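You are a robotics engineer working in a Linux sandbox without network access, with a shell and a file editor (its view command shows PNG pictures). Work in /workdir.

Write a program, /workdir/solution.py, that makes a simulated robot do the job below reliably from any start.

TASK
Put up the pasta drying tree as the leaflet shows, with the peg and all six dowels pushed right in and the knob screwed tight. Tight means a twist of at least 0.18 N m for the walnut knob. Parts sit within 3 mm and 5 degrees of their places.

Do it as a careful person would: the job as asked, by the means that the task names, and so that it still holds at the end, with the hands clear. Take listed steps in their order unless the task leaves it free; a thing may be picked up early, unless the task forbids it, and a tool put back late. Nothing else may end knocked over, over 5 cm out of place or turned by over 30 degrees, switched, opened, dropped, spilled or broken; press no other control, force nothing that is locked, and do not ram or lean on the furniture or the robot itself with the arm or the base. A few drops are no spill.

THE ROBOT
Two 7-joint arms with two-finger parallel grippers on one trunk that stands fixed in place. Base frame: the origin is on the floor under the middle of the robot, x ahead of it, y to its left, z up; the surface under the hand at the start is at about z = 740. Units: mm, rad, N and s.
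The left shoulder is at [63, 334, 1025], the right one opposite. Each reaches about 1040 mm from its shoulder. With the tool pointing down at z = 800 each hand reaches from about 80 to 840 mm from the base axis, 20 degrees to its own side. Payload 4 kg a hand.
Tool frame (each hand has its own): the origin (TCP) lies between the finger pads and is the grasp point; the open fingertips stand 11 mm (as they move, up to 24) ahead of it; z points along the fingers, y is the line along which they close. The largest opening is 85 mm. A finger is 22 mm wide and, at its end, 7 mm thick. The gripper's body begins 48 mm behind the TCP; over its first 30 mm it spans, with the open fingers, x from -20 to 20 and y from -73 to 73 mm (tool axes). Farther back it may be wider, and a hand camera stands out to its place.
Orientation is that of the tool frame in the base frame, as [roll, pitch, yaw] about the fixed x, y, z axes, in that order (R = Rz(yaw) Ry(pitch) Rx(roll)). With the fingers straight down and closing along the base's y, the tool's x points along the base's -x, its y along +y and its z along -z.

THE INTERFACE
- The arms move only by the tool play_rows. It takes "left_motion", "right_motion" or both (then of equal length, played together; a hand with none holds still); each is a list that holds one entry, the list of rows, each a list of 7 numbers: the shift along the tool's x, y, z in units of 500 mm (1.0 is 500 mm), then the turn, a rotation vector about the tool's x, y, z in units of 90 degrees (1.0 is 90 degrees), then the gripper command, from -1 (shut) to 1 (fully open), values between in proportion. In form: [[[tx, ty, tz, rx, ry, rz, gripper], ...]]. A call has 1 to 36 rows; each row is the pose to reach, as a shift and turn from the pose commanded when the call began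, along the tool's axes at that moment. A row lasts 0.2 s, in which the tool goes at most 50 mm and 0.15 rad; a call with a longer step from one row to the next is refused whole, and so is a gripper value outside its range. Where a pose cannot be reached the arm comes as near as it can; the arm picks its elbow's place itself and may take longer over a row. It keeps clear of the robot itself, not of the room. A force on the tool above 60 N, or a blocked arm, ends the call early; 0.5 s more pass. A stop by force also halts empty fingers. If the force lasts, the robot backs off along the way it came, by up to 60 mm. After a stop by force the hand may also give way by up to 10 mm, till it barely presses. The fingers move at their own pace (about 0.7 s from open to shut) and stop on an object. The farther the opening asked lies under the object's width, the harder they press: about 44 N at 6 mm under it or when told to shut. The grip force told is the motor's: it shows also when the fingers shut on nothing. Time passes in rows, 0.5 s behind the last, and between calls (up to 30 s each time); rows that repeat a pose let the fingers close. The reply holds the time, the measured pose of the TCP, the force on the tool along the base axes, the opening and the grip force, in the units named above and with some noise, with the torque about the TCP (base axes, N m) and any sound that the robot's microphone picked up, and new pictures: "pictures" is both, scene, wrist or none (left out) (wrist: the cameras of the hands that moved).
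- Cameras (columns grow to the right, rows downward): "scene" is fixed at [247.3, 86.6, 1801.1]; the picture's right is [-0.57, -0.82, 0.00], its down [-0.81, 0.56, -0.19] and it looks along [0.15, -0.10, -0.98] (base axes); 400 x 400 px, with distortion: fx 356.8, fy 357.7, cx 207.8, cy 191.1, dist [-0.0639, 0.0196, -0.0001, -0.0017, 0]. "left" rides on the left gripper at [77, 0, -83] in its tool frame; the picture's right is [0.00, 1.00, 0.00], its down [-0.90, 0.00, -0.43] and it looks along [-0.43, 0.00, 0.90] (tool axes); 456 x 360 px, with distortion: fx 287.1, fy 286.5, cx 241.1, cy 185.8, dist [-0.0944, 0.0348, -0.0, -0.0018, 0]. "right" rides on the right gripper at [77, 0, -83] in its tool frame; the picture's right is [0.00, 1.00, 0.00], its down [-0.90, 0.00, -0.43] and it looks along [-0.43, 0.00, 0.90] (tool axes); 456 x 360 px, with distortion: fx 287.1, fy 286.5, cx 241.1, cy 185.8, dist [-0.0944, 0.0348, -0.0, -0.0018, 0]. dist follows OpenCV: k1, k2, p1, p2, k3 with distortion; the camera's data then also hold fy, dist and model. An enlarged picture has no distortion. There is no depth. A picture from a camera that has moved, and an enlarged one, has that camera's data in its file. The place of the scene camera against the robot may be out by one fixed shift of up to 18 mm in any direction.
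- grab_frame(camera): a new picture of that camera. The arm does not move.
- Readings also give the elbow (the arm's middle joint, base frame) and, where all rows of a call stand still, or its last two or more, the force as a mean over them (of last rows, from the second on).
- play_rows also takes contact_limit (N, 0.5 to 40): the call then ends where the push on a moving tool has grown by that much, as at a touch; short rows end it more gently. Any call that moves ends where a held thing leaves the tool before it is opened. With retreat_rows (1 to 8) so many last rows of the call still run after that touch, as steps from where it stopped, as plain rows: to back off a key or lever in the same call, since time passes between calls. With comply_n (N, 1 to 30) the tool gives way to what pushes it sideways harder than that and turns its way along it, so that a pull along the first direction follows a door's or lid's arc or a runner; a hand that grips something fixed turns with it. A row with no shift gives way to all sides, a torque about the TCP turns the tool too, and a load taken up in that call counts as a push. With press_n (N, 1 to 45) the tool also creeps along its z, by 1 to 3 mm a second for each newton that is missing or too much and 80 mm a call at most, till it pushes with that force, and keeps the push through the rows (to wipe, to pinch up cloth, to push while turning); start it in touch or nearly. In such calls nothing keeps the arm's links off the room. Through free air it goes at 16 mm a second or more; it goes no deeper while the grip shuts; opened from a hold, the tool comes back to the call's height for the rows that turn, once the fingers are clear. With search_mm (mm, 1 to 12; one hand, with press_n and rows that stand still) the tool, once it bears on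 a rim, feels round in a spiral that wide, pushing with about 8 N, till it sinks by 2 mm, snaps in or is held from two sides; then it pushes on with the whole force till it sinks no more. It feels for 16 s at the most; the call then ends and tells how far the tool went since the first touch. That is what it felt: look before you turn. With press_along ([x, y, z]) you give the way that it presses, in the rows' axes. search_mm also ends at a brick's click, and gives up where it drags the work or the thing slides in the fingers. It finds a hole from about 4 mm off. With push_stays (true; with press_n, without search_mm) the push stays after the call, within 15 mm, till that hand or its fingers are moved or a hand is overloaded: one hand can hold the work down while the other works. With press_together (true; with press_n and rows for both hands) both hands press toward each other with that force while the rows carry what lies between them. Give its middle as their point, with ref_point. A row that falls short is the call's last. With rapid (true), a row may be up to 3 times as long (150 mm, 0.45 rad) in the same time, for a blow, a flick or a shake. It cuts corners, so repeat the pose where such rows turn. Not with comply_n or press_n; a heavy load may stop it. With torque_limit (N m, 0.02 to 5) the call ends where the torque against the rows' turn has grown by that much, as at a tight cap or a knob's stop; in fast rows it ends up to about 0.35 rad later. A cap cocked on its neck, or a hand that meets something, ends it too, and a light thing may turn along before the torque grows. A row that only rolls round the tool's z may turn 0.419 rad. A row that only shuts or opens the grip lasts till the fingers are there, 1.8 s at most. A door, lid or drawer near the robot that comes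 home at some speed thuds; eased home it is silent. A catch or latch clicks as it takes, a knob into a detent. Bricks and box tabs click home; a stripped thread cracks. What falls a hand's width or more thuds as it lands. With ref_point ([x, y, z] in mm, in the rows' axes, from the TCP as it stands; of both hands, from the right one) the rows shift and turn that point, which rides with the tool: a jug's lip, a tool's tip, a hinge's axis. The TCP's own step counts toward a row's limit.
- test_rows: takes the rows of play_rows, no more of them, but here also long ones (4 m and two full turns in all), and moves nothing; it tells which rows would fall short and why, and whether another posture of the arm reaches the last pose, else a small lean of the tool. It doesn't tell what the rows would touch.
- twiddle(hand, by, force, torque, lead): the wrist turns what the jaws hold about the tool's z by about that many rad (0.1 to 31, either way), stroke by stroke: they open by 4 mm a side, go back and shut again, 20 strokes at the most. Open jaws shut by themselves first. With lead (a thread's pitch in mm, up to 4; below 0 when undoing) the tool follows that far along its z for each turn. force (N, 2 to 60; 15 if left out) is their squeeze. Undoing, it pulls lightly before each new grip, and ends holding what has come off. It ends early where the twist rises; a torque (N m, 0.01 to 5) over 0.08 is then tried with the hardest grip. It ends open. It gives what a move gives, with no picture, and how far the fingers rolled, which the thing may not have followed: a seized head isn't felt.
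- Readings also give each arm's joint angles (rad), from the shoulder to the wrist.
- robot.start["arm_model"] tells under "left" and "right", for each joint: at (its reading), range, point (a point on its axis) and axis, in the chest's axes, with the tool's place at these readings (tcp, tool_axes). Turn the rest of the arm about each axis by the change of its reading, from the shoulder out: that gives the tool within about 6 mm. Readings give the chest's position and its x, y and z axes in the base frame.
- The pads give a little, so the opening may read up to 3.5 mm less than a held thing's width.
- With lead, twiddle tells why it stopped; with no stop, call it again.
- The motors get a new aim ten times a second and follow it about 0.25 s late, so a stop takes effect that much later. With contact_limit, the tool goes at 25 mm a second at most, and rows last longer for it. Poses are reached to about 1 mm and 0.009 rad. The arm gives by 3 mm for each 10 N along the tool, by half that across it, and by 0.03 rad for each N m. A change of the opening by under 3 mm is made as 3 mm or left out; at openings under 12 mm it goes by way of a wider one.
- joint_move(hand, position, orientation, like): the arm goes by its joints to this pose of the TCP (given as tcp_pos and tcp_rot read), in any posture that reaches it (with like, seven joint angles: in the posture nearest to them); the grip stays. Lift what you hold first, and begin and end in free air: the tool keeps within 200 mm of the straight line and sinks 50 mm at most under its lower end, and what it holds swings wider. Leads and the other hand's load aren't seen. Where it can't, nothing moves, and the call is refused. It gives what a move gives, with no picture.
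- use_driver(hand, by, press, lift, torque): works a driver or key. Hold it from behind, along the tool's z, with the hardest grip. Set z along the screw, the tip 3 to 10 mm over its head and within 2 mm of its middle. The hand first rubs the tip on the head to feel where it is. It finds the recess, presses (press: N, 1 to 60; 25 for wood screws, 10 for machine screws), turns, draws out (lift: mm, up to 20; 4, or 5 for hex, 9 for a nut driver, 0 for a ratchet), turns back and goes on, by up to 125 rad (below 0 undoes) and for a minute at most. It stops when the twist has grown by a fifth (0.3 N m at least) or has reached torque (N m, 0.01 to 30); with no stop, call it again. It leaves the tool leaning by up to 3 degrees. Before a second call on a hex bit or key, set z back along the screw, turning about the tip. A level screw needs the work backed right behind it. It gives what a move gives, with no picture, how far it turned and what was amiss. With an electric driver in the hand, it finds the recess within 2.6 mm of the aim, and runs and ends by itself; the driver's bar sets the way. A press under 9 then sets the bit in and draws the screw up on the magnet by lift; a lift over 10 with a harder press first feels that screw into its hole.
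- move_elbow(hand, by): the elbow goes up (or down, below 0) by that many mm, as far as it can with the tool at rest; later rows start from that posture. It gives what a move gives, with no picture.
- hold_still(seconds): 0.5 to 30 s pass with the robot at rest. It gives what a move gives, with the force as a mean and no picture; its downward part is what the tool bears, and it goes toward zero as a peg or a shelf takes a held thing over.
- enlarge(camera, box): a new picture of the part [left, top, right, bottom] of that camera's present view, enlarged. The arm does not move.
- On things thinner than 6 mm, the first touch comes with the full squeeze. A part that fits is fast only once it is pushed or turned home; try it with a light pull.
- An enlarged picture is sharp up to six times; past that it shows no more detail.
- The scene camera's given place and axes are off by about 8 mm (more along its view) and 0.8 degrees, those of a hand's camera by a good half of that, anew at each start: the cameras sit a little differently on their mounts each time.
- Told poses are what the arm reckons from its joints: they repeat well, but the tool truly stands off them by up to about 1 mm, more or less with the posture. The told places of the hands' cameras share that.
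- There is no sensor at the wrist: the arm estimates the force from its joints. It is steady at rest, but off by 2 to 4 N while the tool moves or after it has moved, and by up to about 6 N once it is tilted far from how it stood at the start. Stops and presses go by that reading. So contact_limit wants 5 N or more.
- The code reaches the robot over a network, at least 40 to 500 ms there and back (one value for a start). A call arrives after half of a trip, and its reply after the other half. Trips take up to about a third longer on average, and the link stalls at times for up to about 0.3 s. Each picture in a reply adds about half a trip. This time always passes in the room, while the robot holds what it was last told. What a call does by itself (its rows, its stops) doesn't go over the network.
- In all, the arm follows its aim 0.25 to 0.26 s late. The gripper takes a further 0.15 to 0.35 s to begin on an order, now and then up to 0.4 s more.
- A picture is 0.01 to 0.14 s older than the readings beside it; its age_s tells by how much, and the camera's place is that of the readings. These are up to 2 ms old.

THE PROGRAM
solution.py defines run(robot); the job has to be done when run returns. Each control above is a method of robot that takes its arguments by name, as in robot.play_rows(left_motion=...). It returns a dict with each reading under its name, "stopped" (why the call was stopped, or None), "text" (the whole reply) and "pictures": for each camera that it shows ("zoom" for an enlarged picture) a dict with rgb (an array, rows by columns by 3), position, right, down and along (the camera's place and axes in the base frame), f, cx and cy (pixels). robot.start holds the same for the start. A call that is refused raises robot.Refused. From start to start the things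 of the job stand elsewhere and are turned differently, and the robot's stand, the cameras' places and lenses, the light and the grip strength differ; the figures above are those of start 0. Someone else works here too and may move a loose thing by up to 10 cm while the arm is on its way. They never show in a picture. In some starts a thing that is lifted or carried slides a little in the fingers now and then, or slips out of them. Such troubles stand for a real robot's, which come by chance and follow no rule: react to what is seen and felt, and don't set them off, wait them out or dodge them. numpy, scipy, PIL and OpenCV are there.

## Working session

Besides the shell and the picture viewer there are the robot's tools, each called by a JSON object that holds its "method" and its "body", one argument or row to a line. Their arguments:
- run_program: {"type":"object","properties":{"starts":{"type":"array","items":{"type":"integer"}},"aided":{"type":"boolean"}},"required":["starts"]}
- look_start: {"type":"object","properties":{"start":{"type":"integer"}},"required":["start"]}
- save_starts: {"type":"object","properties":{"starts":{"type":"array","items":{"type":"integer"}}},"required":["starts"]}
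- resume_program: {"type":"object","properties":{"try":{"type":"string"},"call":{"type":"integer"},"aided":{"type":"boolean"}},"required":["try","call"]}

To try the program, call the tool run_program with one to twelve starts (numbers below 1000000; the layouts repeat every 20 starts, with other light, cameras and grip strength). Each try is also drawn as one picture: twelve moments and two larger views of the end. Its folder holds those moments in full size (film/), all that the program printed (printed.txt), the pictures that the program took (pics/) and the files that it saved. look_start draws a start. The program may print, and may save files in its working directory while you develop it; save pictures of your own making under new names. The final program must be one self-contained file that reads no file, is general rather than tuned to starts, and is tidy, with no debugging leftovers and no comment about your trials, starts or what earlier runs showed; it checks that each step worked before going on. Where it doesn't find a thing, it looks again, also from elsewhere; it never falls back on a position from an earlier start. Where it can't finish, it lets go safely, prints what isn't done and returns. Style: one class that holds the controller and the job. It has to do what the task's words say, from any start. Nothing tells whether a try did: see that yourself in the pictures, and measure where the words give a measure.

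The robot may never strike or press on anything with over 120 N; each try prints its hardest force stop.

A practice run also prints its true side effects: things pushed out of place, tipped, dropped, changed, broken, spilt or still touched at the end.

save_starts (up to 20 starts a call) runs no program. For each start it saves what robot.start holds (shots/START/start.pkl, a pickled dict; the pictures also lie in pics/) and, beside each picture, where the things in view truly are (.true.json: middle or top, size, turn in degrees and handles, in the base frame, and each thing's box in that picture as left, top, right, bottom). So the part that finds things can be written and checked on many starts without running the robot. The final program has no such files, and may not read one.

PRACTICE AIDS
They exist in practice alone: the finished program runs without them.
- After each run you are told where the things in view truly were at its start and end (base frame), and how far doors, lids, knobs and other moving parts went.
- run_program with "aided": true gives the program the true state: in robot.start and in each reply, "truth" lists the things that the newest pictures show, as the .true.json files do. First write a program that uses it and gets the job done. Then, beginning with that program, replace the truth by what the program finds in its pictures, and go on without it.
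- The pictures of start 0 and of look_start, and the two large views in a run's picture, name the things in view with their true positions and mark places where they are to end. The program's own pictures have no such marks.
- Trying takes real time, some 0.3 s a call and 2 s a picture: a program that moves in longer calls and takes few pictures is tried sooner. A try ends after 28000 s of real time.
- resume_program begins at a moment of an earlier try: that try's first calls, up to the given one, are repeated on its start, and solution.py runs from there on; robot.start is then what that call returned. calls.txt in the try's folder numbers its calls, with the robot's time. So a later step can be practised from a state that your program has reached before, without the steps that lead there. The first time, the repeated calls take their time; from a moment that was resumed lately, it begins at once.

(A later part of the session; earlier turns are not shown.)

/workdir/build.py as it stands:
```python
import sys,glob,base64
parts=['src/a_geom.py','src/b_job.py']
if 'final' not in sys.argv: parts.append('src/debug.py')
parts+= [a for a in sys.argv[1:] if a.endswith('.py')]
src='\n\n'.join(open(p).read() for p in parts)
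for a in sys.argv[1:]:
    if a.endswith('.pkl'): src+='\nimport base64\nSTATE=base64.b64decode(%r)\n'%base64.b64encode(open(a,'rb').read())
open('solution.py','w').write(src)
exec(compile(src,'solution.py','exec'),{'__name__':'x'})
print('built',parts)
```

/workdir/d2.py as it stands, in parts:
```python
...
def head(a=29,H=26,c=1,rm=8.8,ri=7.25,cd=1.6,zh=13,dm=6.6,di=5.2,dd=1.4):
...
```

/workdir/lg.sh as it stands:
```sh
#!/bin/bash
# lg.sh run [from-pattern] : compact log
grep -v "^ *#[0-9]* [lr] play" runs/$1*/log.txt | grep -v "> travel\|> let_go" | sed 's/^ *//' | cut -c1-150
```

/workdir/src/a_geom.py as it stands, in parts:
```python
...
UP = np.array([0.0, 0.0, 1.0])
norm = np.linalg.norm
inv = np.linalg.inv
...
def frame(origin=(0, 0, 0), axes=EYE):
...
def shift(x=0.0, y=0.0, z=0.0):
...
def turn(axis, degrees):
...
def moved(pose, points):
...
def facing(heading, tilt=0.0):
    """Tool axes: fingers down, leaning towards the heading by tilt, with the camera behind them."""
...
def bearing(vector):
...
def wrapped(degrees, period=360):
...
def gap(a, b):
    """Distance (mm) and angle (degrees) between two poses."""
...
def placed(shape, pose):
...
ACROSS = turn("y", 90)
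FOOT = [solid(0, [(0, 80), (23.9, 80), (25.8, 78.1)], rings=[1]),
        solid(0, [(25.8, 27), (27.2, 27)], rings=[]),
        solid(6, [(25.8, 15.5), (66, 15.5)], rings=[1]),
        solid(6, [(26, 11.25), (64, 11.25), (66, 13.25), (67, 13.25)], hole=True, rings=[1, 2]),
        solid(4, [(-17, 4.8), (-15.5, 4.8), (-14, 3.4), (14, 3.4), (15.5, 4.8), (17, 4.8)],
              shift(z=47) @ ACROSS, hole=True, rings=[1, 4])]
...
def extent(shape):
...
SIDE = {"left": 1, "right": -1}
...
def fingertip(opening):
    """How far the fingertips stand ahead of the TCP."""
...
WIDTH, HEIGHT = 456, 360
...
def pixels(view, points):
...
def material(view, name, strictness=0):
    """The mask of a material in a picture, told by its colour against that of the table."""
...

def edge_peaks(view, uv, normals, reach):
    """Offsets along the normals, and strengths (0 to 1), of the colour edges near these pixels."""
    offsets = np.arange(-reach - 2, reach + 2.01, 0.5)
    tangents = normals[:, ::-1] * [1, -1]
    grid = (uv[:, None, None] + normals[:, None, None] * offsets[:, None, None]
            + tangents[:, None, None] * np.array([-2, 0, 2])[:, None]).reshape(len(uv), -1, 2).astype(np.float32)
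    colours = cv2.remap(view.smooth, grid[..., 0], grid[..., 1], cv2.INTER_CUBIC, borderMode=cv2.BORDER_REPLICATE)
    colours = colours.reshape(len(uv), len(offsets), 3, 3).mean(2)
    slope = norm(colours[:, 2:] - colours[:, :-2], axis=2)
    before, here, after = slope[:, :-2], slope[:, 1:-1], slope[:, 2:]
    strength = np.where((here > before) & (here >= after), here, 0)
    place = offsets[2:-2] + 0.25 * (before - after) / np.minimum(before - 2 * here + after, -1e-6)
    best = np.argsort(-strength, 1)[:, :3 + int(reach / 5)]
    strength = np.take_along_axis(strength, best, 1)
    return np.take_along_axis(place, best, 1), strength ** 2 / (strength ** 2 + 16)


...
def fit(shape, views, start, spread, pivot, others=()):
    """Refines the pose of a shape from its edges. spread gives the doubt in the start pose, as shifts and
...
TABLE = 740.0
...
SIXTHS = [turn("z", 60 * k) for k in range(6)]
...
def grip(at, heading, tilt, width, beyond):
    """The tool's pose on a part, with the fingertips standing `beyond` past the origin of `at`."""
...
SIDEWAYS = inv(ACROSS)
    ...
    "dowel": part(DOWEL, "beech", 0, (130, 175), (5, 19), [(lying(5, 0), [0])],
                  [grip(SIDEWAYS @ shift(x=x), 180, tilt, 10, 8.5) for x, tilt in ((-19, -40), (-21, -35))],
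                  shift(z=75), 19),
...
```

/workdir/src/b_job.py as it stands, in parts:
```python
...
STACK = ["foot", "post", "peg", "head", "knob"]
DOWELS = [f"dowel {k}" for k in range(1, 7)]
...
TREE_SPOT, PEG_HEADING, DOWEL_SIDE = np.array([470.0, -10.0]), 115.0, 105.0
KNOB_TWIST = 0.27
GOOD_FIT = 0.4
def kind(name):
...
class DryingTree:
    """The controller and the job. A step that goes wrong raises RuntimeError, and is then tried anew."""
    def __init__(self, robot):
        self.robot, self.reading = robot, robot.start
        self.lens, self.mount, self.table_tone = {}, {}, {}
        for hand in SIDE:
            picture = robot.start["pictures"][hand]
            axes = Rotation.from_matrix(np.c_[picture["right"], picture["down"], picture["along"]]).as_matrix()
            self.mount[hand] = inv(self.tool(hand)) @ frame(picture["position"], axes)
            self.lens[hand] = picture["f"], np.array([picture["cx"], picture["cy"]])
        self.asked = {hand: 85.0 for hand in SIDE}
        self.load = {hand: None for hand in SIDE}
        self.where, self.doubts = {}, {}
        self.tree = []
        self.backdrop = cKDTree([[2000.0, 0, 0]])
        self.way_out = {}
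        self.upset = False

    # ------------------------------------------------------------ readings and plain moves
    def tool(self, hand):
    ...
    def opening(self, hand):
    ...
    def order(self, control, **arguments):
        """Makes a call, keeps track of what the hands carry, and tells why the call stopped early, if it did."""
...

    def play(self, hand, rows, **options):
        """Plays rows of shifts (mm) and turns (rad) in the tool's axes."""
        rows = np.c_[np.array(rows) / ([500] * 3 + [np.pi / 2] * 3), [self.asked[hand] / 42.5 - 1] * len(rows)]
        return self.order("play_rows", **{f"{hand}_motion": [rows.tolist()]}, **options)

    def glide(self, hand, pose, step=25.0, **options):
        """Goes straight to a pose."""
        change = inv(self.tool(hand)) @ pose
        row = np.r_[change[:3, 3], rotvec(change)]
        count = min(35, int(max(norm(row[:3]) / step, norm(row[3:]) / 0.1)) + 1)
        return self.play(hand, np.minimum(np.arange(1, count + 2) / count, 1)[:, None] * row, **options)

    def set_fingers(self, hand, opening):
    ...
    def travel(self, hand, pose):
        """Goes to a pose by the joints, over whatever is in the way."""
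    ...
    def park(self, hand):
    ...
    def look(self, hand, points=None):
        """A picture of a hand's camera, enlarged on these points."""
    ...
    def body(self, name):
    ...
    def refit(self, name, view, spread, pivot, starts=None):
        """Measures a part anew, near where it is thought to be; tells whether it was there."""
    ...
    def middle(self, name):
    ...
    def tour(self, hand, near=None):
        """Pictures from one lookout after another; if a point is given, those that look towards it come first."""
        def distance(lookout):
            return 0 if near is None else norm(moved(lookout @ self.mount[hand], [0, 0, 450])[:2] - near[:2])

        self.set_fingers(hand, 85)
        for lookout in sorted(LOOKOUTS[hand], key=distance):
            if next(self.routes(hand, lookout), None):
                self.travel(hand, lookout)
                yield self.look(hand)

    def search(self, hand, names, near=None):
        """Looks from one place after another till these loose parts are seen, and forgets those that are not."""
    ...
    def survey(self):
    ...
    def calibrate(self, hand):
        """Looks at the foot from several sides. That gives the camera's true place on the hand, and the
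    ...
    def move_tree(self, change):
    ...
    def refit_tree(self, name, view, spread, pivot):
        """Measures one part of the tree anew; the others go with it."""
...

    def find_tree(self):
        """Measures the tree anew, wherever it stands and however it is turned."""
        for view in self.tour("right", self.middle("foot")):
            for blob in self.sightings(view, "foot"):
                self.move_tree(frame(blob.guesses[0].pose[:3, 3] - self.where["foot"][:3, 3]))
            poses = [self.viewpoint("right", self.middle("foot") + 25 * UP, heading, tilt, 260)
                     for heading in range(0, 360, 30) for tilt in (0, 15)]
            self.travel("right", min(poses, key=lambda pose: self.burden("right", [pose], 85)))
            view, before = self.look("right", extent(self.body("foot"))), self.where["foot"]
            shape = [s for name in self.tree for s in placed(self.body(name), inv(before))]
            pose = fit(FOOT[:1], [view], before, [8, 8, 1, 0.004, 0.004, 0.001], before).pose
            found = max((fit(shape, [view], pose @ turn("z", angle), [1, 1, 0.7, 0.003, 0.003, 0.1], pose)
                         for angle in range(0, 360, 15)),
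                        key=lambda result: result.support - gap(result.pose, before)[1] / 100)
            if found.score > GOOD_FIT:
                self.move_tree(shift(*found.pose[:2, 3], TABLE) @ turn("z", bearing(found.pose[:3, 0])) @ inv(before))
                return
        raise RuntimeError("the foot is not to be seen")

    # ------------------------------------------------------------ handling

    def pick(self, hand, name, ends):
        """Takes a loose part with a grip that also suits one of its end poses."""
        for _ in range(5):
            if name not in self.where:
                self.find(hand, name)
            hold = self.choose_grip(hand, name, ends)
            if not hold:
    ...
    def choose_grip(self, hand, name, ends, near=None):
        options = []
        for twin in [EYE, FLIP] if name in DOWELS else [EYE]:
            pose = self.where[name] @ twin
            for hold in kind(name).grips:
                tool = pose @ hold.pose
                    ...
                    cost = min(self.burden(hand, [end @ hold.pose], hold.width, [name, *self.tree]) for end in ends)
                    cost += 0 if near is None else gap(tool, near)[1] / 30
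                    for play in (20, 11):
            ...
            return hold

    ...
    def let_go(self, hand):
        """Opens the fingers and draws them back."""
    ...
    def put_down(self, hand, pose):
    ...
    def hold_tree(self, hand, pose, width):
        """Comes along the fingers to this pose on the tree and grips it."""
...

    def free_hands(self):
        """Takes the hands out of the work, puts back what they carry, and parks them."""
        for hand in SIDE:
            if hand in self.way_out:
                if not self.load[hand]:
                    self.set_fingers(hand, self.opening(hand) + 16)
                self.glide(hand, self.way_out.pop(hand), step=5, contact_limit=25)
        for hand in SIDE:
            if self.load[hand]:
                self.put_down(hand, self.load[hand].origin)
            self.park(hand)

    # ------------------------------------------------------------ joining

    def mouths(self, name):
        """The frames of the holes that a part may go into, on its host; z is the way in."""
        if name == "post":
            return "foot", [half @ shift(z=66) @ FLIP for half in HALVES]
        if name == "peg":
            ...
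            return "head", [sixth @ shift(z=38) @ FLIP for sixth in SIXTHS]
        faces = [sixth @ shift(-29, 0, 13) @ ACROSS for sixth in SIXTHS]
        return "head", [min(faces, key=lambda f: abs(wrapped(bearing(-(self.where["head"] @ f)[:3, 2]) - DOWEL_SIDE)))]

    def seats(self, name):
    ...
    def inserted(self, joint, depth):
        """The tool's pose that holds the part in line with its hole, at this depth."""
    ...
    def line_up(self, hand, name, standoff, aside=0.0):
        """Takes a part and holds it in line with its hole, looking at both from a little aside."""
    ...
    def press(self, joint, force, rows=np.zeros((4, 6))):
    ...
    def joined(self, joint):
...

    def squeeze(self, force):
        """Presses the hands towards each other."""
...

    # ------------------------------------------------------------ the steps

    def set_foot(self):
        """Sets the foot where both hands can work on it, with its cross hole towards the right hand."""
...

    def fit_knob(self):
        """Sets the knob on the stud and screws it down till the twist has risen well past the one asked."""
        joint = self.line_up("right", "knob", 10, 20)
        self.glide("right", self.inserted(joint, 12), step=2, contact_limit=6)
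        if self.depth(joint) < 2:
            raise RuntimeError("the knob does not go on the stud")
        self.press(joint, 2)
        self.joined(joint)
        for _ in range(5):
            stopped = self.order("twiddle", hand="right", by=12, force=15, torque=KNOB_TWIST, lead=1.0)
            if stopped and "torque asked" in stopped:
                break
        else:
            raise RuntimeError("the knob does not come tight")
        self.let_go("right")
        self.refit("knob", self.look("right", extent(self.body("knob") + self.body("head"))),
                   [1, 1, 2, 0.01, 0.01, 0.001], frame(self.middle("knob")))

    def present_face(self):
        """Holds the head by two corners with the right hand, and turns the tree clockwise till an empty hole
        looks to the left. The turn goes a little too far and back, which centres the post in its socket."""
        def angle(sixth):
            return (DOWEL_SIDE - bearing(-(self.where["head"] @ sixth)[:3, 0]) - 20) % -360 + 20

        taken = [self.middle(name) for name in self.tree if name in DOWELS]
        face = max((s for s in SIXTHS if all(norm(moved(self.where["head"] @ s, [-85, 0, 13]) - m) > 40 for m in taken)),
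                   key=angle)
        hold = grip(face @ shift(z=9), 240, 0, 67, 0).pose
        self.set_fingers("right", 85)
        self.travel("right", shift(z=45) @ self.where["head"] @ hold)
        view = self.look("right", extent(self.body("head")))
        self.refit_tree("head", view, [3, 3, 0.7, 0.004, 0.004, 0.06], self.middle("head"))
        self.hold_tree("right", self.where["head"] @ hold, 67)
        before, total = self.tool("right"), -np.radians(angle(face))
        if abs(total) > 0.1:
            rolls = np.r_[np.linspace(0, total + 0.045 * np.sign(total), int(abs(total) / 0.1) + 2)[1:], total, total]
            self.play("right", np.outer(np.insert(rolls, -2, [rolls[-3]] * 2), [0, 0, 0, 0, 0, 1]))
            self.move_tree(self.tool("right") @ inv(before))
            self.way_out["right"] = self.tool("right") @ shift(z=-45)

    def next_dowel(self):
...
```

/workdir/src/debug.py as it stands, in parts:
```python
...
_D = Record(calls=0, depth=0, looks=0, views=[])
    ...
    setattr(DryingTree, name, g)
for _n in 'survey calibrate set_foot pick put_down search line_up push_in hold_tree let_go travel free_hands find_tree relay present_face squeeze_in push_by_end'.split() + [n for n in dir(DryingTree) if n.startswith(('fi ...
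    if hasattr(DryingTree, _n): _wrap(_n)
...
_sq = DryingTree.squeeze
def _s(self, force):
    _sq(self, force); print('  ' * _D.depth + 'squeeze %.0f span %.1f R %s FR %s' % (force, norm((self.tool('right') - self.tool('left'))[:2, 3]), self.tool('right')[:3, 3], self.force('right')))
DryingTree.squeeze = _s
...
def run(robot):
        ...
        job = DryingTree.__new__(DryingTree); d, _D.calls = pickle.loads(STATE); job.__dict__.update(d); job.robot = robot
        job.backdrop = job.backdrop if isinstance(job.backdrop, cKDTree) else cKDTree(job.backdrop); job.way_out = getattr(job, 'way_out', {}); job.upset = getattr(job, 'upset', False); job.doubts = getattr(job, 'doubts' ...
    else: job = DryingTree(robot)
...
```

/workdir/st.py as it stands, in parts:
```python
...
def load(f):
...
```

```bash
cd /workdir && cp -r src src_bak_019 && python3 - <<'E'
import re
s=open('src/b_job.py').read()
def sub(start,end,new):
    global s
    a=s.index(start); b=s.index(end,a) if end else len(s)
    s=s[:a]+new+s[b:]

s=s.replace('''        self.way_out = {}
        self.upset = False
''','''        self.way_out = {}
        self.pending = None
''')

sub('    def find_tree(self):','    # ------------------------------------------------------------ handling','''    def find_tree(self):
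        """Measures the tree anew from high above, wherever it stands and however it is turned."""
        hand, before = "left" if self.load["right"] else "right", self.where["foot"]
        shape = [s for name in self.tree for s in placed(self.body(name), inv(before))]
        for wide in self.tour(hand, self.middle("foot")):
            pose = frame(disc(wide, material(wide, "marble"), TABLE + 26, 80) - self.middle("foot")) @ before
            uv = pixels(wide, extent(placed(FOOT, pose)))
            if (uv < 0).any() or (uv > [WIDTH, HEIGHT]).any() or norm((wide.camera - pose)[:2, 3]) < 90:
                continue
            close = self.look(hand, extent(placed(FOOT, pose)))
            pose = fit(FOOT[:1], [close], pose, [6, 6, 1, 0.004, 0.004, 0.001], pose).pose
            found = max((fit(shape, [wide, close], pose @ turn("z", angle), [1, 1, 0.7, 0.003, 0.003, 0.08], pose)
                         for angle in range(0, 360, 15)),
                        key=lambda result: result.support - gap(result.pose, before)[1] / 100)
            if found.score > GOOD_FIT:
                self.move_tree(shift(*found.pose[:2, 3], TABLE) @ turn("z", bearing(found.pose[:3, 0])) @ inv(before))
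                return self.park(hand)
        raise RuntimeError("the foot is not to be seen")

''')

sub('    def free_hands(self):','    # ------------------------------------------------------------ joining','''    def free_hands(self):
        """Takes the hands out of the work, straight up, and parks them."""
        for hand in sorted(self.way_out, key=lambda h: not self.load[h]):
            if not self.load[hand]:
                self.set_fingers(hand, self.opening(hand) + 16)
            self.glide(hand, self.way_out.pop(hand), step=5, contact_limit=25)
        for hand in SIDE:
            if self.tool(hand)[2, 3] < 1080:
                self.glide(hand, shift(z=1090 - self.tool(hand)[2, 3]) @ self.tool(hand))
            self.park(hand)

    def put_back(self):
        for hand in SIDE:
            if self.load[hand]:
                self.put_down(hand, self.load[hand].origin)
                self.park(hand)

''')

s=s.replace('''        faces = [sixth @ shift(-29, 0, 13) @ ACROSS for sixth in SIXTHS]
        return "head", [min(faces, key=lambda f: abs(wrapped(bearing(-(self.where["head"] @ f)[:3, 2]) - DOWEL_SIDE)))]
''','''        return "head", [self.face()]

    def face(self):
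        """The mouth of the hole in the head that is being worked on. The holes are filled anticlockwise."""
        faces = [sixth @ shift(-29, 0, 13) @ ACROSS for sixth in SIXTHS]
        dowels = [moved(inv(self.where["head"]), self.middle(name)) for name in self.tree if name in DOWELS]
        if dowels:
            return faces[(round(bearing(-dowels[-1]) / 60) + (not self.pending)) % 6]
        return min(faces, key=lambda face: abs(self.askew(face)))

    def askew(self, face):
        """By how much the tree has to turn for this hole to look towards the left hand."""
        return wrapped(DOWEL_SIDE - bearing(-(self.where["head"] @ face)[:3, 2]))
''')

sub('    def squeeze(self, force):','    # ------------------------------------------------------------ the steps','''    def squeeze(self, force, way, origins):
        """Presses the hands towards each other, and brings each back onto the line through its origin."""
        motions = {}
        for hand, origin in origins.items():
            drift = (self.tool(hand) - origin)[:3, 3]
            mend = self.tool(hand)[:3, :3].T @ (way * (drift @ way) - drift)
            motions[f"{hand}_motion"] = [[[*np.clip(mend, -3, 3) / 500, 0, 0, 0, self.asked[hand] / 42.5 - 1]] * 6]
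        if self.order("play_rows", **motions, press_n=force, press_together=True, ref_point=[0, 0, 0]):
            raise RuntimeError(f"the hands were stopped: {self.reading['stopped']}")
        return (self.tool("left") - self.tool("right"))[:3, 3] @ way

    def squeeze_in(self, joint, depth, force, limit):
        """Presses a dowel, now so deep, into the braced head till it is home or the force is at its limit."""
        way, home = self.hole(joint)[:3, 2], kind(joint.name).depth
        origins = {hand: self.tool(hand) for hand in SIDE}
        start = self.squeeze(7, way, origins) - depth
        for _ in range(16):
            last, depth = depth, self.squeeze(force, way, origins) - start
            if depth > home + 6 or last > home - 0.5 and depth - last < 1:
                break
            if depth - last < 2.5 or depth > home - 0.5:
                if force >= limit and depth - last < 0.5:
                    break
                force = min(force + 4, limit)
        self.squeeze(1, way, {hand: self.tool(hand) for hand in SIDE})

    def dowel_depth(self, joint):
        """Measures how deep a dowel sits, from where its outer end and the head are in one picture."""
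        view = self.look("left", np.vstack([extent(self.body(name)) for name in (joint.name, "head")]))
        self.refit_tree("head", view, [2.5, 2.5, 0.7, 0.006, 0.006, 0.025], self.middle("head"))
        starts = [self.hole(joint) @ shift(z=depth - 75) for depth in (19, 13, 7)]
        if self.refit(joint.name, view, [0.15, 0.15, 3, 0.02, 0.02, 0.001], self.hole(joint), starts):
            return self.depth(joint)

    def push_by_end(self, joint):
        """Pushes a dowel that sits in its hole further in, with the shut fingers against its end."""
        hole, end = self.hole(joint), moved(self.where[joint.name], [0, 0, -75])
        sag, heading = hole[2, 3] - end[2], bearing(hole[:3, 2])
        touch = grip(frame(end - 11 * hole[:3, 2]), heading, 0, 0, 9).pose
        back, on = frame(-15 * hole[:3, 2]), frame(5 * hole[:3, 2])
        self.set_fingers("left", 0)
        self.travel("left", back @ touch)
        self.way_out["left"] = back @ touch
        self.glide("left", on @ touch, step=2, contact_limit=6)
        self.press(joint, 5, np.outer([0.25, 0.5, 0.75, 1, 1], [0, 0, -sag, 0, 0, 0]))
        self.squeeze_in(joint, self.depth(joint), 21, 45)
        self.glide("left", back @ self.tool("left"))
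        del self.way_out["left"]

''')

sub('    def fit_knob(self):',None,'''    def fit_knob(self):
        """Sets the knob on the stud and screws it down till the twist has risen well past the one asked."""
        if self.pending:
            self.hold_from_above("knob", kind("knob").grips)
        else:
            joint = self.line_up("right", "knob", 10, 20)
            self.glide("right", self.inserted(joint, 12), step=2, contact_limit=6)
            if self.depth(joint) < 2:
                raise RuntimeError("the knob does not go on the stud")
            self.press(joint, 2)
            self.joined(joint)
            self.pending = joint
        for _ in range(5):
            stopped = self.order("twiddle", hand="right", by=12, force=15, torque=KNOB_TWIST, lead=1.0)
            if stopped and "torque asked" in stopped:
                break
        else:
            raise RuntimeError("the knob does not come tight")
        self.let_go("right")
        view = self.look("right", extent(self.body("knob") + self.body("head")))
        self.refit_tree("head", view, [2, 2, 0.7, 0.006, 0.006, 0.06], self.middle("head"))
        if not self.refit("knob", view, [0.5, 0.5, 2, 0.01, 0.01, 0.001], frame(self.middle("knob"))):
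            raise RuntimeError("the knob is not to be seen on the head")
        if self.depth(self.pending) < kind("knob").depth - 2.5:
            raise RuntimeError("the knob has stuck before it is down")
        self.pending = None

    def hold_from_above(self, name, holds, heading=180):
        """Has a look at the head, and grips it or the knob with the right hand, from near this heading."""
        hold = min(holds, key=lambda h: abs(wrapped(bearing(-(self.where[name] @ h.pose)[:3, 0]) - heading)))
        self.view_head(shift(z=45) @ self.where[name] @ hold.pose)
        self.hold_tree("right", self.where[name] @ hold.pose, hold.width)

    def view_head(self, pose):
        if self.asked["right"] < 75:
            self.set_fingers("right", 85)
        self.asked["right"] = 85.0
        self.travel("right", pose)
        view = self.look("right", extent(self.body("head")))
        self.refit_tree("head", view, [3, 3, 0.7, 0.004, 0.004, 0.06], self.middle("head"))

    def turn_tree(self, face):
        """Turns the tree by two corners of its head till a hole looks towards the left hand.
        The turn goes a little too far and back, which centres the post in its socket."""
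        for _ in range(4):
            if abs(self.askew(face)) < 8:
                return
            self.hold_from_above("head", CORNER_GRIPS, 180 - np.clip(self.askew(face), -70, 70) / 2)
            before, roll = self.tool("right"), -np.radians(np.clip(self.askew(face), -70, 70))
            beyond = roll + 0.045 * np.sign(roll)
            rolls = [*np.linspace(0, beyond, int(abs(roll) / 0.1) + 2)[1:], beyond, beyond, roll, roll]
            self.play("right", np.outer(rolls, [0, 0, 0, 0, 0, 1]))
            self.move_tree(self.tool("right") @ inv(before))
            self.let_go("right")
        raise RuntimeError("the tree does not turn")

    def brace(self, face):
        """Sets the right hand's fingertips behind the head, on either side of the opposite hole."""
        def behind(distance):
            far = self.where["head"] @ face @ shift(z=58 + distance)
            return grip(frame(far[:3, 3]), bearing(-far[:3, 2]), 10, 15, 2).pose @ shift(x=11)

        self.view_head(shift(z=50) @ behind(4))
        self.set_fingers("right", 15)
        self.way_out["right"] = shift(z=50) @ behind(8)
        self.glide("right", shift(z=22) @ behind(4))
        self.glide("right", behind(0.7), step=3, contact_limit=6)
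        if gap(self.tool("right"), behind(0.7))[0] > 3:
            raise RuntimeError("the right hand does not come down behind the head")

    def next_dowel(self):
        """Of the loose dowels that can be gripped, the one nearest to the tree."""
        loose = [name for name in DOWELS if name not in self.tree]
        known = sorted((n for n in loose if n in self.where), key=lambda n: norm(self.middle(n) - self.middle("foot")))
        return next((n for n in known if self.choose_grip("left", n, self.seats(n))), (known + loose)[0])

    def start_dowel(self):
        """Takes a dowel and pushes it in as hard as the grip allows."""
        joint = self.line_up("left", self.next_dowel(), 8)
        self.glide("left", self.inserted(joint, 20), step=2, contact_limit=6)
        depth = self.depth(joint)
        if depth < 3:
            raise RuntimeError(f"the {joint.name} does not go into its hole")
        self.joined(joint)
        self.pending = joint
        self.squeeze_in(joint, depth, 14, 0.6 * self.reading["left_gripper_force"])
        self.let_go("left")

    def finish_dowel(self):
        """Pushes the last dowel by its end till it is seen to be home."""
        joint, pushes, misses = self.pending, 0, 0
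        while pushes < 3:
            self.asked["left"] = 26.0
            self.travel("left", self.hole(joint) @ shift(z=-56 - 25 * misses) @ kind("dowel").grips[1].pose
                        @ shift(z=-45 - 25 * misses))
            depth = self.dowel_depth(joint)
            if depth is None and misses:
                self.tree.remove(joint.name)
                self.pending = None
                raise RuntimeError(f"the {joint.name} is not to be seen in the head")
            if depth is None:
                misses += 1
            elif depth > kind("dowel").depth - 1:
                self.pending = None
                return self.glide("left", frame(40 * UP - 90 * self.hole(joint)[:3, 2]) @ self.tool("left"))
            else:
                self.push_by_end(joint)
                self.set_fingers("left", 26)
                pushes += 1
        raise RuntimeError(f"the {joint.name} does not go right in")

    def fit_dowel(self):
        """Pushes a dowel in with the left hand while the right backs the head."""
        face = self.face()
        self.turn_tree(face)
        self.brace(face)
        if not self.pending:
            self.start_dowel()
        self.finish_dowel()
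        self.glide("right", self.way_out.pop("right"))

    def fit_foot(self):
        self.calibrate("right")
        self.set_foot()
        self.park("right")
        self.calibrate("left")
        self.park("left")
        self.tree.append("foot")

    def remaining(self):
        unfinished = [self.pending.name] if self.pending else []
        return unfinished + [name for name in STACK + DOWELS if name not in self.tree]

    def take_stock(self):
        """Frees the hands and looks for everything anew."""
        self.free_hands()
        if self.tree:
            self.find_tree()
        self.put_back()
        self.survey()

    def work(self):
        """Does one step after another, and takes stock before the first and after each mishap."""
        mishaps, in_a_row = 0, 0
        while self.remaining() and mishaps < 12 and in_a_row < 4:
            try:
                if in_a_row or not self.where:
                    self.take_stock()
                getattr(self, "fit_" + self.remaining()[0].split()[0])()
                in_a_row = 0
            except (RuntimeError, self.robot.Refused) as mishap:
                print(f"Mishap: {mishap}.")
                mishaps, in_a_row = mishaps + 1, in_a_row + 1
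        for step in (self.free_hands, self.put_back):
            try:
                step()
            except (RuntimeError, self.robot.Refused) as mishap:
                print(f"Mishap: {mishap}.")
        print(f"Not done: {', '.join(self.remaining())}." if self.remaining() else "The tree is up.")


def run(robot):
    DryingTree(robot).work()
''')
s=s.replace('''        self.set_fingers(hand, 85)
        for lookout''','''        self.set_fingers(hand, 85)
        for lookout''')
s=s.replace('KNOB_TWIST = 0.27','CORNER_GRIPS = [grip(sixth @ shift(z=9), 0, 0, 67, 0) for sixth in SIXTHS]\nKNOB_TWIST = 0.27')
open('src/b_job.py','w').write(s)

g=open('src/a_geom.py').read()
g=g.replace('''def edge_peaks(''','''def disc(view, mask, level, radius):
    """The middle of the disc at this level that the mask fills best, with the least of it round about."""
    x, y = np.mgrid[150:900:4, -600:600:4]
    uv = pixels(view, np.dstack([x, y, 0 * x + level])).astype(np.float32)
    plan = cv2.remap(mask.astype(np.float32), uv[..., 0], uv[..., 1], cv2.INTER_NEAREST)
    out = 4 * np.hypot(*np.mgrid[-30:31, -30:31]) - radius
    best = cv2.filter2D(plan, -1, (out < 0) - 1.5 * ((out > 4) & (out < 36))).argmax()
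    return np.array([x.flat[best], y.flat[best], level])


def edge_peaks(''')
g=g.replace('''[grip(SIDEWAYS @ shift(x=x), 180, tilt, 10, 8.5) for x, tilt in ((-19, -40), (-21, -35))],''','''[grip(SIDEWAYS @ shift(x=-x), 180, -tilt, 10, beyond)
                   for x, tilt, beyond in ((19, 40, 8.5), (21, 35, 8.5), (21, 28, -1))],''')
open('src/a_geom.py','w').write(g)
E
grep -n "def grip" -A4 src/a_geom.py
```

```text
470:def grip(at, heading, tilt, width, beyond):
471-    """The tool's pose on a part, with the fingertips standing `beyond` past the origin of `at`."""
472-    return Record(pose=at @ facing(heading, tilt) @ shift(z=beyond - fingertip(width)), width=width)
473-
474-
```

```bash
cd /workdir && python3 - <<'E'
s=open('src/b_job.py').read()
def sub(start,end,new):
    global s
    a=s.index(start); b=s.index(end,a) if end else len(s)
    s=s[:a]+new+s[b:]
def rep(a,b):
    global s
    assert s.count(a)==1,(s.count(a),a)
    s=s.replace(a,b)
sub('    def play(self','    def glide(','''    def motion(self, hand, rows):
        """A hand's argument for rows of shifts (mm) and turns (rad) in its tool's axes."""
        rows = np.c_[np.array(rows) / ([500] * 3 + [np.pi / 2] * 3), [self.asked[hand] / 42.5 - 1] * len(rows)]
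        return {f"{hand}_motion": [rows.tolist()]}

    def play(self, hand, rows, **options):
        return self.order("play_rows", **self.motion(hand, rows), **options)

''')
sub('    def squeeze(self','    def dowel_depth','''    def squeeze(self, force, shifts):
        """Presses the hands towards each other while each shifts by so much; tells where they then are."""
        motions = {}
        for hand, way in zip(SIDE, shifts):
            row = np.r_[self.tool(hand)[:3, :3].T @ way, 0, 0, 0]
            motions.update(self.motion(hand, np.outer([0.4, 0.8, 1, 1, 1, 1], row)))
        if self.order("play_rows", **motions, press_n=force, press_together=True, ref_point=[0, 0, 0]):
            raise RuntimeError(f"the hands were stopped: {self.reading['stopped']}")
        return np.array([self.tool(hand)[:3, 3] for hand in SIDE])

    def squeeze_in(self, joint, depth, force, limit):
        """Presses a dowel, now so deep, into the braced head till it is home or the force is at its limit.
        Loaded arms give sideways, which would jam it, so the hands are steered back onto their lines."""
        way, home = self.hole(joint)[:3, 2], kind(joint.name).depth
        origins, mended = np.array([self.tool(hand)[:3, 3] for hand in SIDE]), np.zeros((2, 3))
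        places = self.squeeze(7, mended)
        start = (places[0] - places[1]) @ way - depth
        for _ in range(16):
            mend = np.clip((origins - places) @ (np.eye(3) - np.outer(way, way)), -2, 2)
            places, mended = self.squeeze(force, mend), mended + mend
            last, depth = depth, (places[0] - places[1]) @ way - start
            if depth > home + 6 or last > home - 0.5 and depth - last < 1 or force == limit and depth - last < 0.5:
                break
            if depth - last < 2.5 or depth > home - 0.5:
                force = min(force + 4, limit)
        self.squeeze(1, -mended)

''')
rep('''            self.asked["left"] = 26.0
            self.travel("left", self.hole(joint) @ shift(z=-56 - 25 * misses) @ kind("dowel").grips[1].pose
                        @ shift(z=-45 - 25 * misses))
''','''            viewpoint = self.hole(joint) @ shift(z=-60) @ kind("dowel").grips[1].pose @ shift(z=-45 - 50 * misses)
            if gap(self.tool("left"), viewpoint)[0] > 25:
                self.travel("left", viewpoint)
''')
rep('''        self.asked["right"] = 85.0
''','')
rep('''            if self.tool(hand)[2, 3] < 1080:
                self.glide(hand, shift(z=1090 - self.tool(hand)[2, 3]) @ self.tool(hand))''','''            if self.tool(hand)[2, 3] < 1100:
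                self.glide(hand, shift(z=1110 - self.tool(hand)[2, 3]) @ self.tool(hand))''')
rep('''                    cost += 0 if near is None else gap(tool, near)[1] / 30''','''                    cost += hold.toll + (0 if near is None else gap(tool, near)[1] / 30)''')
open('src/b_job.py','w').write(s)
s=open('src/a_geom.py').read()
rep('''def grip(at, heading, tilt, width, beyond):
    """The tool's pose on a part, with the fingertips standing `beyond` past the origin of `at`."""
    return Record(pose=at @ facing(heading, tilt) @ shift(z=beyond - fingertip(width)), width=width)''','''def grip(at, heading, tilt, width, beyond, toll=0):
    """The tool's pose on a part, with the fingertips standing `beyond` past the origin of `at`.
    A grip with a toll is taken only where the others are awkward."""
    return Record(pose=at @ facing(heading, tilt) @ shift(z=beyond - fingertip(width)), width=width, toll=toll)''')
rep('''10, beyond)
                   for x, tilt, beyond in ((19, 40, 8.5), (21, 35, 8.5), (21, 28, -1))],''','''10, beyond, toll)
                   for x, tilt, beyond, toll in ((19, 40, 8.5, 0), (21, 35, 8.5, 0), (21, 28, -1, 5))],''')
open('src/a_geom.py','w').write(s)
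s=open('src/debug.py').read()
rep('''def _s(self, force):
    _sq(self, force); print('  ' * _D.depth + 'squeeze %.0f span %.1f R %s FR %s' % (force, norm((self.tool('right') - self.tool('left'))[:2, 3]), self.tool('right')[:3, 3], self.force('right')))''','''def _s(self, force, shifts):
    r = _sq(self, force, shifts); print('  ' * _D.depth + 'squeeze %.0f span %.1f L %s R %s FL %s FR %s' % (force, norm((self.tool('right') - self.tool('left'))[:2, 3]), r[0], r[1], self.force('left'), self.force('right'))); return r''')
rep("job.upset = getattr(job, 'upset', False)","job.pending = getattr(job, 'pending', None)")
rep("present_face squeeze_in","turn_tree brace start_dowel finish_dowel take_stock squeeze_in")
rep("+ [n for n in dir(DryingTree) if n.startswith(('fit_', 'turn_', 'check_', 'screw'))]","+ [n for n in dir(DryingTree) if n.startswith('fit_')]")
open('src/debug.py','w').write(s)
E
cat > e5.py <<'E'
def experiment(job):
    job.tree.append('knob'); job.where['knob']=job.where['head']@shift(z=26)
    job.where['peg']=job.where['foot']@job.mouths('peg')[1][0]@shift(z=40)@inv(kind('peg').lead)
    job.where['post']=job.where['foot']@shift(z=26)
    for d in DOWELS: job.where.pop(d,None)
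    job.search('left',['rest',*DOWELS])
    job.next_dowel=lambda: min((d for d in DOWELS if d in job.where and d not in job.tree),key=lambda d:norm(job.middle(d)[:2]-[561,356]))
    job.fit_dowel()
    job.turn_tree(job.face())
    true=job.where['foot']
    job.free_hands()
    job.move_tree(shift(40,-30)@job.where['foot']@turn('z',50)@inv(job.where['foot']))
    job.find_tree()
    print('find_tree error',gap(true,job.where['foot']),job.where['foot'][:3,3],bearing(job.where['foot'][:3,0]))
E
python3 build.py e5.py runs/011_start7/state_191_end.pkl
```

```text
built ['src/a_geom.py', 'src/b_job.py', 'src/debug.py', 'e5.py']
```

{"method": "resume_program", "body": {
  "try": "011_start7",
  "call": 191
}}

```text
start 7: the program crashed; ended at 660 s after 7 calls; force stops 0; side effects: none; picture: runs/020_start7/film.png
truly, at the start (base frame, mm): marble foot middle [507.0, 45.0, 773.0], turned 124.0 degrees; beech post middle [582.0, -229.0, 751.0], turned -18.0 degrees; walnut peg middle [331.0, -193.0, 748.0], turned 178.0 degrees; walnut head middle [393.0, -126.0, 753.0], turned 175.0 degrees; beech dowel middle [601.0, 411.0, 761.0], turned -36.0 degrees; beech dowel middle [581.0, 384.0, 761.0], turned -36.0 degrees; beech dowel middle [561.0, 356.0, 761.0], turned -36.0 degrees; beech dowel middle [541.0, 329.0, 761.0], turned -36.0 degrees; beech dowel middle [521.0, 301.0, 761.0], turned -36.0 degrees; beech dowel middle [501.0, 274.0, 761.0], turned -36.0 degrees; walnut knob middle [404.0, -261.0, 754.0], turned -126.0 degrees; dowel rest middle [551.0, 342.0, 750.0], turned -126.0 degrees; leaflet middle [827.0, 79.0, 873.0], turned -94.0 degrees
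truly, at the end (base frame, mm): marble foot middle [508.0, 49.0, 773.0], turned 25.0 degrees; beech post middle [508.0, 49.0, 880.0], turned -154.0 degrees; walnut peg middle [511.0, 43.0, 787.0], turned 24.0 degrees; walnut head middle [508.0, 49.0, 969.0], turned -154.0 degrees; beech dowel middle [601.0, 411.0, 761.0], turned -36.0 degrees; beech dowel middle [581.0, 384.0, 761.0], turned -36.0 degrees; beech dowel middle [561.0, 356.0, 761.0], turned -36.0 degrees; beech dowel middle [541.0, 329.0, 761.0], turned -36.0 degrees; beech dowel middle [521.0, 301.0, 761.0], turned -36.0 degrees; beech dowel middle [501.0, 274.0, 761.0], turned -36.0 degrees; walnut knob middle [508.0, 49.0, 996.0], turned 115.0 degrees; dowel rest middle [551.0, 342.0, 750.0], turned -126.0 degrees; leaflet middle [827.0, 79.0, 873.0], turned -94.0 degrees
Traceback (most recent call last):
  File "solution.py", line 1496, in run
    _save(job, 'end')
    ~~~~~^^^^^^^^^^^^
  File "solution.py", line 1479, in _save
    pickle.dump(({k: v for k, v in self.__dict__.items() if k not in ('robot', 'surveys')}, _D.calls), open('state_%03d_%s.pkl' % (_D.calls, tag), 'wb'))
    ~~~~~~~~~~~^^^^^^^^^^^^^^^^^^^^^^^^^^^^^^^^^^^^^^^^^^^^^^^^^^^^^^^^^^^^^^^^^^^^^^^^^^^^^^^^^^^^^^^^^^^^^^^^^^^^^^^^^^^^^^^^^^^^^^^^^^^^^^^^^^^^^^^^^^
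AttributeError: Can't get local object 'experiment.<locals>.<lambda>'
```

```bash
cd /workdir && sed -i 's/    job.next_dowel=lambda:/    DryingTree.next_dowel=lambda job:/' e5.py && python3 build.py e5.py runs/011_start7/state_191_end.pkl
```

```text
built ['src/a_geom.py', 'src/b_job.py', 'src/debug.py', 'e5.py']
```

{"method": "resume_program", "body": {
  "try": "011_start7",
  "call": 191
}}

```text
start 7: the program ran to its end; ended at 881 s after 104 calls; force stops 0; side effects: none; picture: runs/021_start7/film.png
truly, at the start (base frame, mm): marble foot middle [507.0, 45.0, 773.0], turned 124.0 degrees; beech post middle [582.0, -229.0, 751.0], turned -18.0 degrees; walnut peg middle [331.0, -193.0, 748.0], turned 178.0 degrees; walnut head middle [393.0, -126.0, 753.0], turned 175.0 degrees; beech dowel middle [601.0, 411.0, 761.0], turned -36.0 degrees; beech dowel middle [581.0, 384.0, 761.0], turned -36.0 degrees; beech dowel middle [561.0, 356.0, 761.0], turned -36.0 degrees; beech dowel middle [541.0, 329.0, 761.0], turned -36.0 degrees; beech dowel middle [521.0, 301.0, 761.0], turned -36.0 degrees; beech dowel middle [501.0, 274.0, 761.0], turned -36.0 degrees; walnut knob middle [404.0, -261.0, 754.0], turned -126.0 degrees; dowel rest middle [551.0, 342.0, 750.0], turned -126.0 degrees; leaflet middle [827.0, 79.0, 873.0], turned -94.0 degrees
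truly, at the end (base frame, mm): marble foot middle [524.0, 44.0, 773.0], turned -14.0 degrees; beech post middle [524.0, 45.0, 880.0], turned 165.0 degrees; walnut peg middle [522.0, 38.0, 787.0], turned -15.0 degrees; walnut head middle [524.0, 45.0, 969.0], turned 164.0 degrees; beech dowel middle [601.0, 411.0, 761.0], turned -36.0 degrees; beech dowel middle [581.0, 384.0, 761.0], turned -36.0 degrees; beech dowel middle [548.0, 126.0, 969.0], turned -106.0 degrees; beech dowel middle [541.0, 329.0, 761.0], turned -36.0 degrees; beech dowel middle [521.0, 301.0, 761.0], turned -36.0 degrees; beech dowel middle [501.0, 274.0, 761.0], turned -36.0 degrees; walnut knob middle [524.0, 45.0, 996.0], turned 74.0 degrees
calls 293 t 881.1 tree ['foot', 'post', 'peg', 'head', 'knob', 'dowel 1']
```

```bash
cd /workdir; ./lg.sh 021 | cut -c1-170
```

```text
> search(left, ..) #191
seen #195 {'dowel 1': [563.0, 353.0, 761.0], 'dowel 2': [525.0, 297.0, 761.0], 'dowel 3': [502.0, 270.0, 761.0], 'dowel 4': [543.0, 325.0, 761.0], 'do
seen #198 {}
> fit_dowel() #198
> turn_tree([-14.5  25.1  13. ]) #198
fit #203 head True score 0.80 at [508.4  49.8 969.4] moved [ 1.4  1.2 -0.1] rot [ 0.1 -0.1  0.3]
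> hold_tree(right, [508.4  49.8 982.9], 67) #203
> brace([-14.5  25.1  13. ]) #209
fit #212 head True score 0.75 at [507.8  50.2 969.4] moved [-0.5 -0.1  0.2] rot [-0.1 -0.   0.9]
> start_dowel() #215
> line_up(left, dowel 1, 8) #215
> pick(left, dowel 1, ..) #215
fit #219 dowel 1 True score 0.96 at [561.5 356.  761.1] moved [-1.5  3.3  0. ] rot [0. 0. 0.]
fit #223 dowel 1 True score 0.85 at [561.1 355.8 761.1] moved [-0.3 -0.1 -0. ] rot [0.  0.  0.1]
!! refused it found no way there; nothing moved
#227 l join [537.6, 373.2, 854.8] F[1.2, 2.0, -1.4] T[-0.4, 0.07, -0.09] op 10.0/39 {'like': [-0.91, 0.45, -1.02, 2.0, -0.43, 0.72, 1.57], 'got': [-0.
!! refused it found no way there; nothing moved
#227 l join [537.6, 373.2, 854.8] F[1.2, 2.0, -1.4] T[-0.4, 0.07, -0.09] op 10.0/39 {'like': [-0.74, 0.51, -0.58, 2.07, 0.64, 0.09, 0.42], 'got': [-0.
fit #233 dowel 1 True score 0.89 at [476.5 158.4 969.8] moved [-0.6  0.1 -0. ] rot [-0.1 -0.  -0.2]
fit #233 head True score 0.79 at [506.7  49.4 968.8] moved [-1.1 -0.7 -0.6] rot [-0.1 -0.1 -0.3]
depth dowel 1 4.2
> squeeze_in(.., 4.161643900764901, 14, 23.220000000000002) #235
squeeze 7 span 170.5 L [473.5 171.5 982.2] R [520.8   7.7 990.1] FL [-1.4  7.5  0.3] FR [ 1.8 -5.5  1.8]
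squeeze 14 span 170.0 L [473.8 170.5 982.4] R [521.2   7.2 990.1] FL [-3.6 14.4  1.5] FR [  3.9 -12.2   2.5]
squeeze 18 span 169.4 L [473.8 169.8 982.3] R [521.    7.1 989.9] FL [-4.8 18.7  1.7] FR [  5.  -15.    2.5]
squeeze 22 span 169.1 L [473.5 169.2 981.6] R [520.8   6.8 989.9] FL [-5.6 23.1  1.3] FR [  6.6 -18.8   2.9]
squeeze 23 span 169.0 L [473.3 168.9 981.4] R [520.4   6.6 990.2] FL [-6.1 24.   1.1] FR [  7.2 -20.    2.9]
squeeze 1 span 170.5 L [472.8 172.1 981.3] R [519.7   8.2 989.7] FL [ 0.8  1.6 -0.6] FR [1.9 0.2 1. ]
> finish_dowel() #243
fit #245 head True score 0.72 at [507.   49.2 968.7] moved [ 0.3 -0.2 -0.1] rot [-0.1 -0.  -0.3]
fit #245 dowel 1 True score 0.90 at [480.6 142.9 968.4] moved [-3.8 11.8 -0.1] rot [-0.1 -0.   0.5]
depth dowel 1 6.6
> push_by_end(..) #245
depth dowel 1 6.6
> squeeze_in(.., 6.614329548880832, 21, 45) #251
squeeze 7 span 226.3 L [458.8 222.7 984.2] R [521.9   5.4 989.4] FL [-1.1  7.  -0.5] FR [ 2.4 -6.5  2.2]
squeeze 21 span 224.7 L [459.  220.5 983.2] R [522.5   5.  989.5] FL [-5.4 22.2 -0.6] FR [  5.4 -18.5   4. ]
squeeze 25 span 217.9 L [460.  216.3 985.5] R [521.5   7.3 989.9] FL [-6.5 24.  -0.9] FR [  6.1 -22.1   3.7]
squeeze 25 span 215.1 L [460.9 215.1 984. ] R [520.8   8.5 990.2] FL [-6.3 23.7 -0.8] FR [  7.  -23.2   4. ]
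squeeze 25 span 214.7 L [460.4 215.  984.9] R [520.6   8.9 990.2] FL [-6.3 24.  -0.9] FR [  7.1 -24.    5. ]
squeeze 29 span 212.8 L [460.5 213.5 984.1] R [520.6   9.4 990.2] FL [-7.6 27.7 -0.8] FR [  8.9 -29.3   7.5]
squeeze 33 span 212.7 L [460.9 213.  984.7] R [520.7   8.9 990.1] FL [-8.5 31.  -0.8] FR [  9.6 -32.3   9.5]
squeeze 1 span 215.8 L [459.2 217.5 985.5] R [519.   10.1 990.2] FL [ 1.6  0.2 -1.5] FR [ 2.4 -1.6  1.3]
fit #266 head True score 0.61 at [506.1  51.6 968.6] moved [-0.9  2.4 -0.1] rot [-0.1 -0.1  0.9]
fit #266 dowel 1 True score 0.86 at [480.8 133.  968.3] moved [  2.5 -11.9   0.3] rot [0.2 0.1 1. ]
depth dowel 1 18.7
> turn_tree([-29.   0.  13.]) #268
fit #273 head True score 0.82 at [508.   50.1 969.3] moved [ 2.  -1.5  0.7] rot [0.2 0.1 0.7]
> hold_tree(right, [508.   50.1 982.9], 67) #273
> free_hands() #279
> find_tree() #283
find_tree error (np.float64(16.845220474105847), np.float64(30.34447625650066)) [524.04  46.7  740.  ] 74.84735385664887
```

```bash
cd /workdir && awk '/#203/{f=1} /#216/{f=0} /#232/{f=1} /#236/{f=0} /#266/{f=1} f' runs/021_start7/log.txt | cut -c1-200; sed -n '266,293p' runs/021_start7/calls.txt | tr '\n' ';'; ls runs/021_start7/film
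```

```text
    fit #203 head True score 0.80 at [508.4  49.8 969.4] moved [ 1.4  1.2 -0.1] rot [ 0.1 -0.1  0.3]
    > hold_tree(right, [508.4  49.8 982.9], 67) #203
      #204 r play [508.1, 49.4, 1017.6] F[1.7, -0.1, 0.8] T[-0.01, 0.02, 0.01] op 84.8/0 
      #205 r play [508.6, 49.7, 982.9] F[1.7, -0.6, 2.9] T[0.09, 0.11, 0.2] op 84.8/0 {'contact_limit': 8.0}
      #206 r play [508.6, 49.5, 983.7] F[0.9, -0.9, 3.4] T[0.05, 0.01, 0.14] op 66.8/39 
    #207 r play [508.4, 49.9, 983.6] F[1.0, 0.5, 4.4] T[-0.23, -0.01, 0.22] op 66.8/38 
    > let_go(right) #207
      #208 r play [508.4, 49.6, 983.0] F[1.5, 0.3, 1.7] T[-0.18, -0.02, 0.16] op 82.8/0 
      #209 r play [508.1, 50.0, 1028.8] F[-0.2, -0.1, 0.0] T[0.01, -0.21, 0.01] op 82.8/0 
  > brace([-14.5  25.1  13. ]) #209
    > travel(right, [ 520.7    4.1 1040. ]) #209
    fit #212 head True score 0.75 at [507.8  50.2 969.4] moved [-0.5 -0.1  0.2] rot [-0.1 -0.   0.9]
    #213 r play [520.9, 4.0, 1039.6] F[1.7, -0.8, 1.7] T[0.03, 0.22, 0.3] op 14.4/0 
    #214 r play [521.1, 4.2, 1012.5] F[1.5, -0.2, 1.7] T[-0.04, 0.0, 0.27] op 14.4/0 
    #215 r play [519.8, 7.1, 989.9] F[1.5, -0.2, 2.5] T[0.14, -0.12, 0.27] op 14.4/0 {'contact_limit': 6.0}
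  > start_dowel() #215
    > line_up(left, dowel 1, 8) #215
      > pick(left, dowel 1, ..) #215
    fit #266 head True score 0.61 at [506.1  51.6 968.6] moved [-0.9  2.4 -0.1] rot [-0.1 -0.1  0.9]
    fit #266 dowel 1 True score 0.86 at [480.8 133.  968.3] moved [  2.5 -11.9   0.3] rot [0.2 0.1 1. ]
    depth dowel 1 18.7
    #267 l play [442.1, 275.6, 1058.6] F[0.8, 0.4, -0.4] T[-0.3, -0.02, -0.02] op 26.0/0 
  #268 r play [521.9, -0.1, 1040.5] F[1.8, 0.4, -0.7] T[-0.26, 0.08, 0.07] op 14.4/0 
> turn_tree([-29.   0.  13.]) #268
  #269 r play [521.9, -0.1, 1040.2] F[1.7, 0.4, -0.7] T[-0.26, 0.08, 0.08] op 85.2/0 
  > travel(right, [ 506.    51.6 1027.2]) #269
  fit #273 head True score 0.82 at [508.   50.1 969.3] moved [ 2.  -1.5  0.7] rot [0.2 0.1 0.7]
  > hold_tree(right, [508.   50.1 982.9], 67) #273
    #274 r play [507.6, 49.9, 1017.8] F[0.7, 0.2, 1.3] T[-0.09, -0.17, 0.27] op 85.2/0 
    #275 r play [508.3, 50.4, 982.8] F[1.9, -0.3, 3.1] T[0.07, 0.06, 0.08] op 85.2/0 {'contact_limit': 8.0}
    #276 r play [508.4, 50.3, 983.4] F[1.5, -0.2, 3.8] T[-0.08, 0.07, -0.02] op 66.8/38 
  #277 r play [508.5, 49.6, 983.8] F[2.7, -0.4, 3.6] T[-0.33, -0.07, 0.25] op 58.0/33 
  > let_go(right) #277
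    #278 r play [508.5, 50.2, 982.8] F[1.6, 0.4, 0.8] T[-0.11, 0.04, 0.11] op 74.4/0 
    #279 r play [507.9, 49.5, 1028.7] F[2.2, 0.0, 0.4] T[-0.1, 0.12, 0.03] op 74.4/0 
> free_hands() #279
  #280 l play [442.9, 275.5, 1110.0] F[0.0, 0.8, -0.9] T[-0.28, -0.07, 0.11] op 26.0/0 
  > travel(left, [ 290.  420. 1130.]) #280
  #282 r play [507.5, 50.1, 1110.6] F[0.6, 0.4, 0.7] T[-0.22, -0.09, 0.1] op 74.4/0 
  > travel(right, [ 290. -440. 1130.]) #282
> find_tree() #283
  #284 r play [289.8, -440.3, 1129.8] F[3.5, 0.4, 1.3] T[-0.14, 0.12, 0.12] op 85.2/0 
  > travel(right, [ 500.  -20. 1110.]) #284
  > travel(right, [ 450.  -60. 1110.]) #287
  > travel(right, [ 290. -440. 1130.]) #292
find_tree error (np.float64(16.845220474105847), np.float64(30.34447625650066)) [524.04  46.7  740.  ] 74.84735385664887
266 798.6 s enlarge;267 800.6 s play_rows;268 802.1 s play_rows;269 804.1 s play_rows;270 810.7 s joint_move;271 812.0 s joint_move;272 813.1 s hold_still;273 813.3 s enlarge;274 814.9 s play_rows;275 817.1 s play_rows;276 819.2 s play_rows;277 822.9 s play_rows;278 824.3 s play_rows;279 825.6 s play_rows;280 827.0 s play_rows;281 830.2 s joint_move;282 831.9 s play_rows;283 839.8 s joint_move;284 841.3 s play_rows;285 848.0 s joint_move;286 849.1 s hold_still;287 849.3 s enlarge;288 854.8 s joint_move;289 856.0 s hold_still;290 856.1 s enlarge;291 857.4 s hold_still;292 857.5 s enlarge;293 881.1 s joint_move;00_638s.png
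01_673s.png
02_673s.png
03_709s.png
04_709s.png
05_747s.png
06_747s.png
07_796s.png
08_796s.png
09_840s.png
10_840s.png
11_881s.png
```

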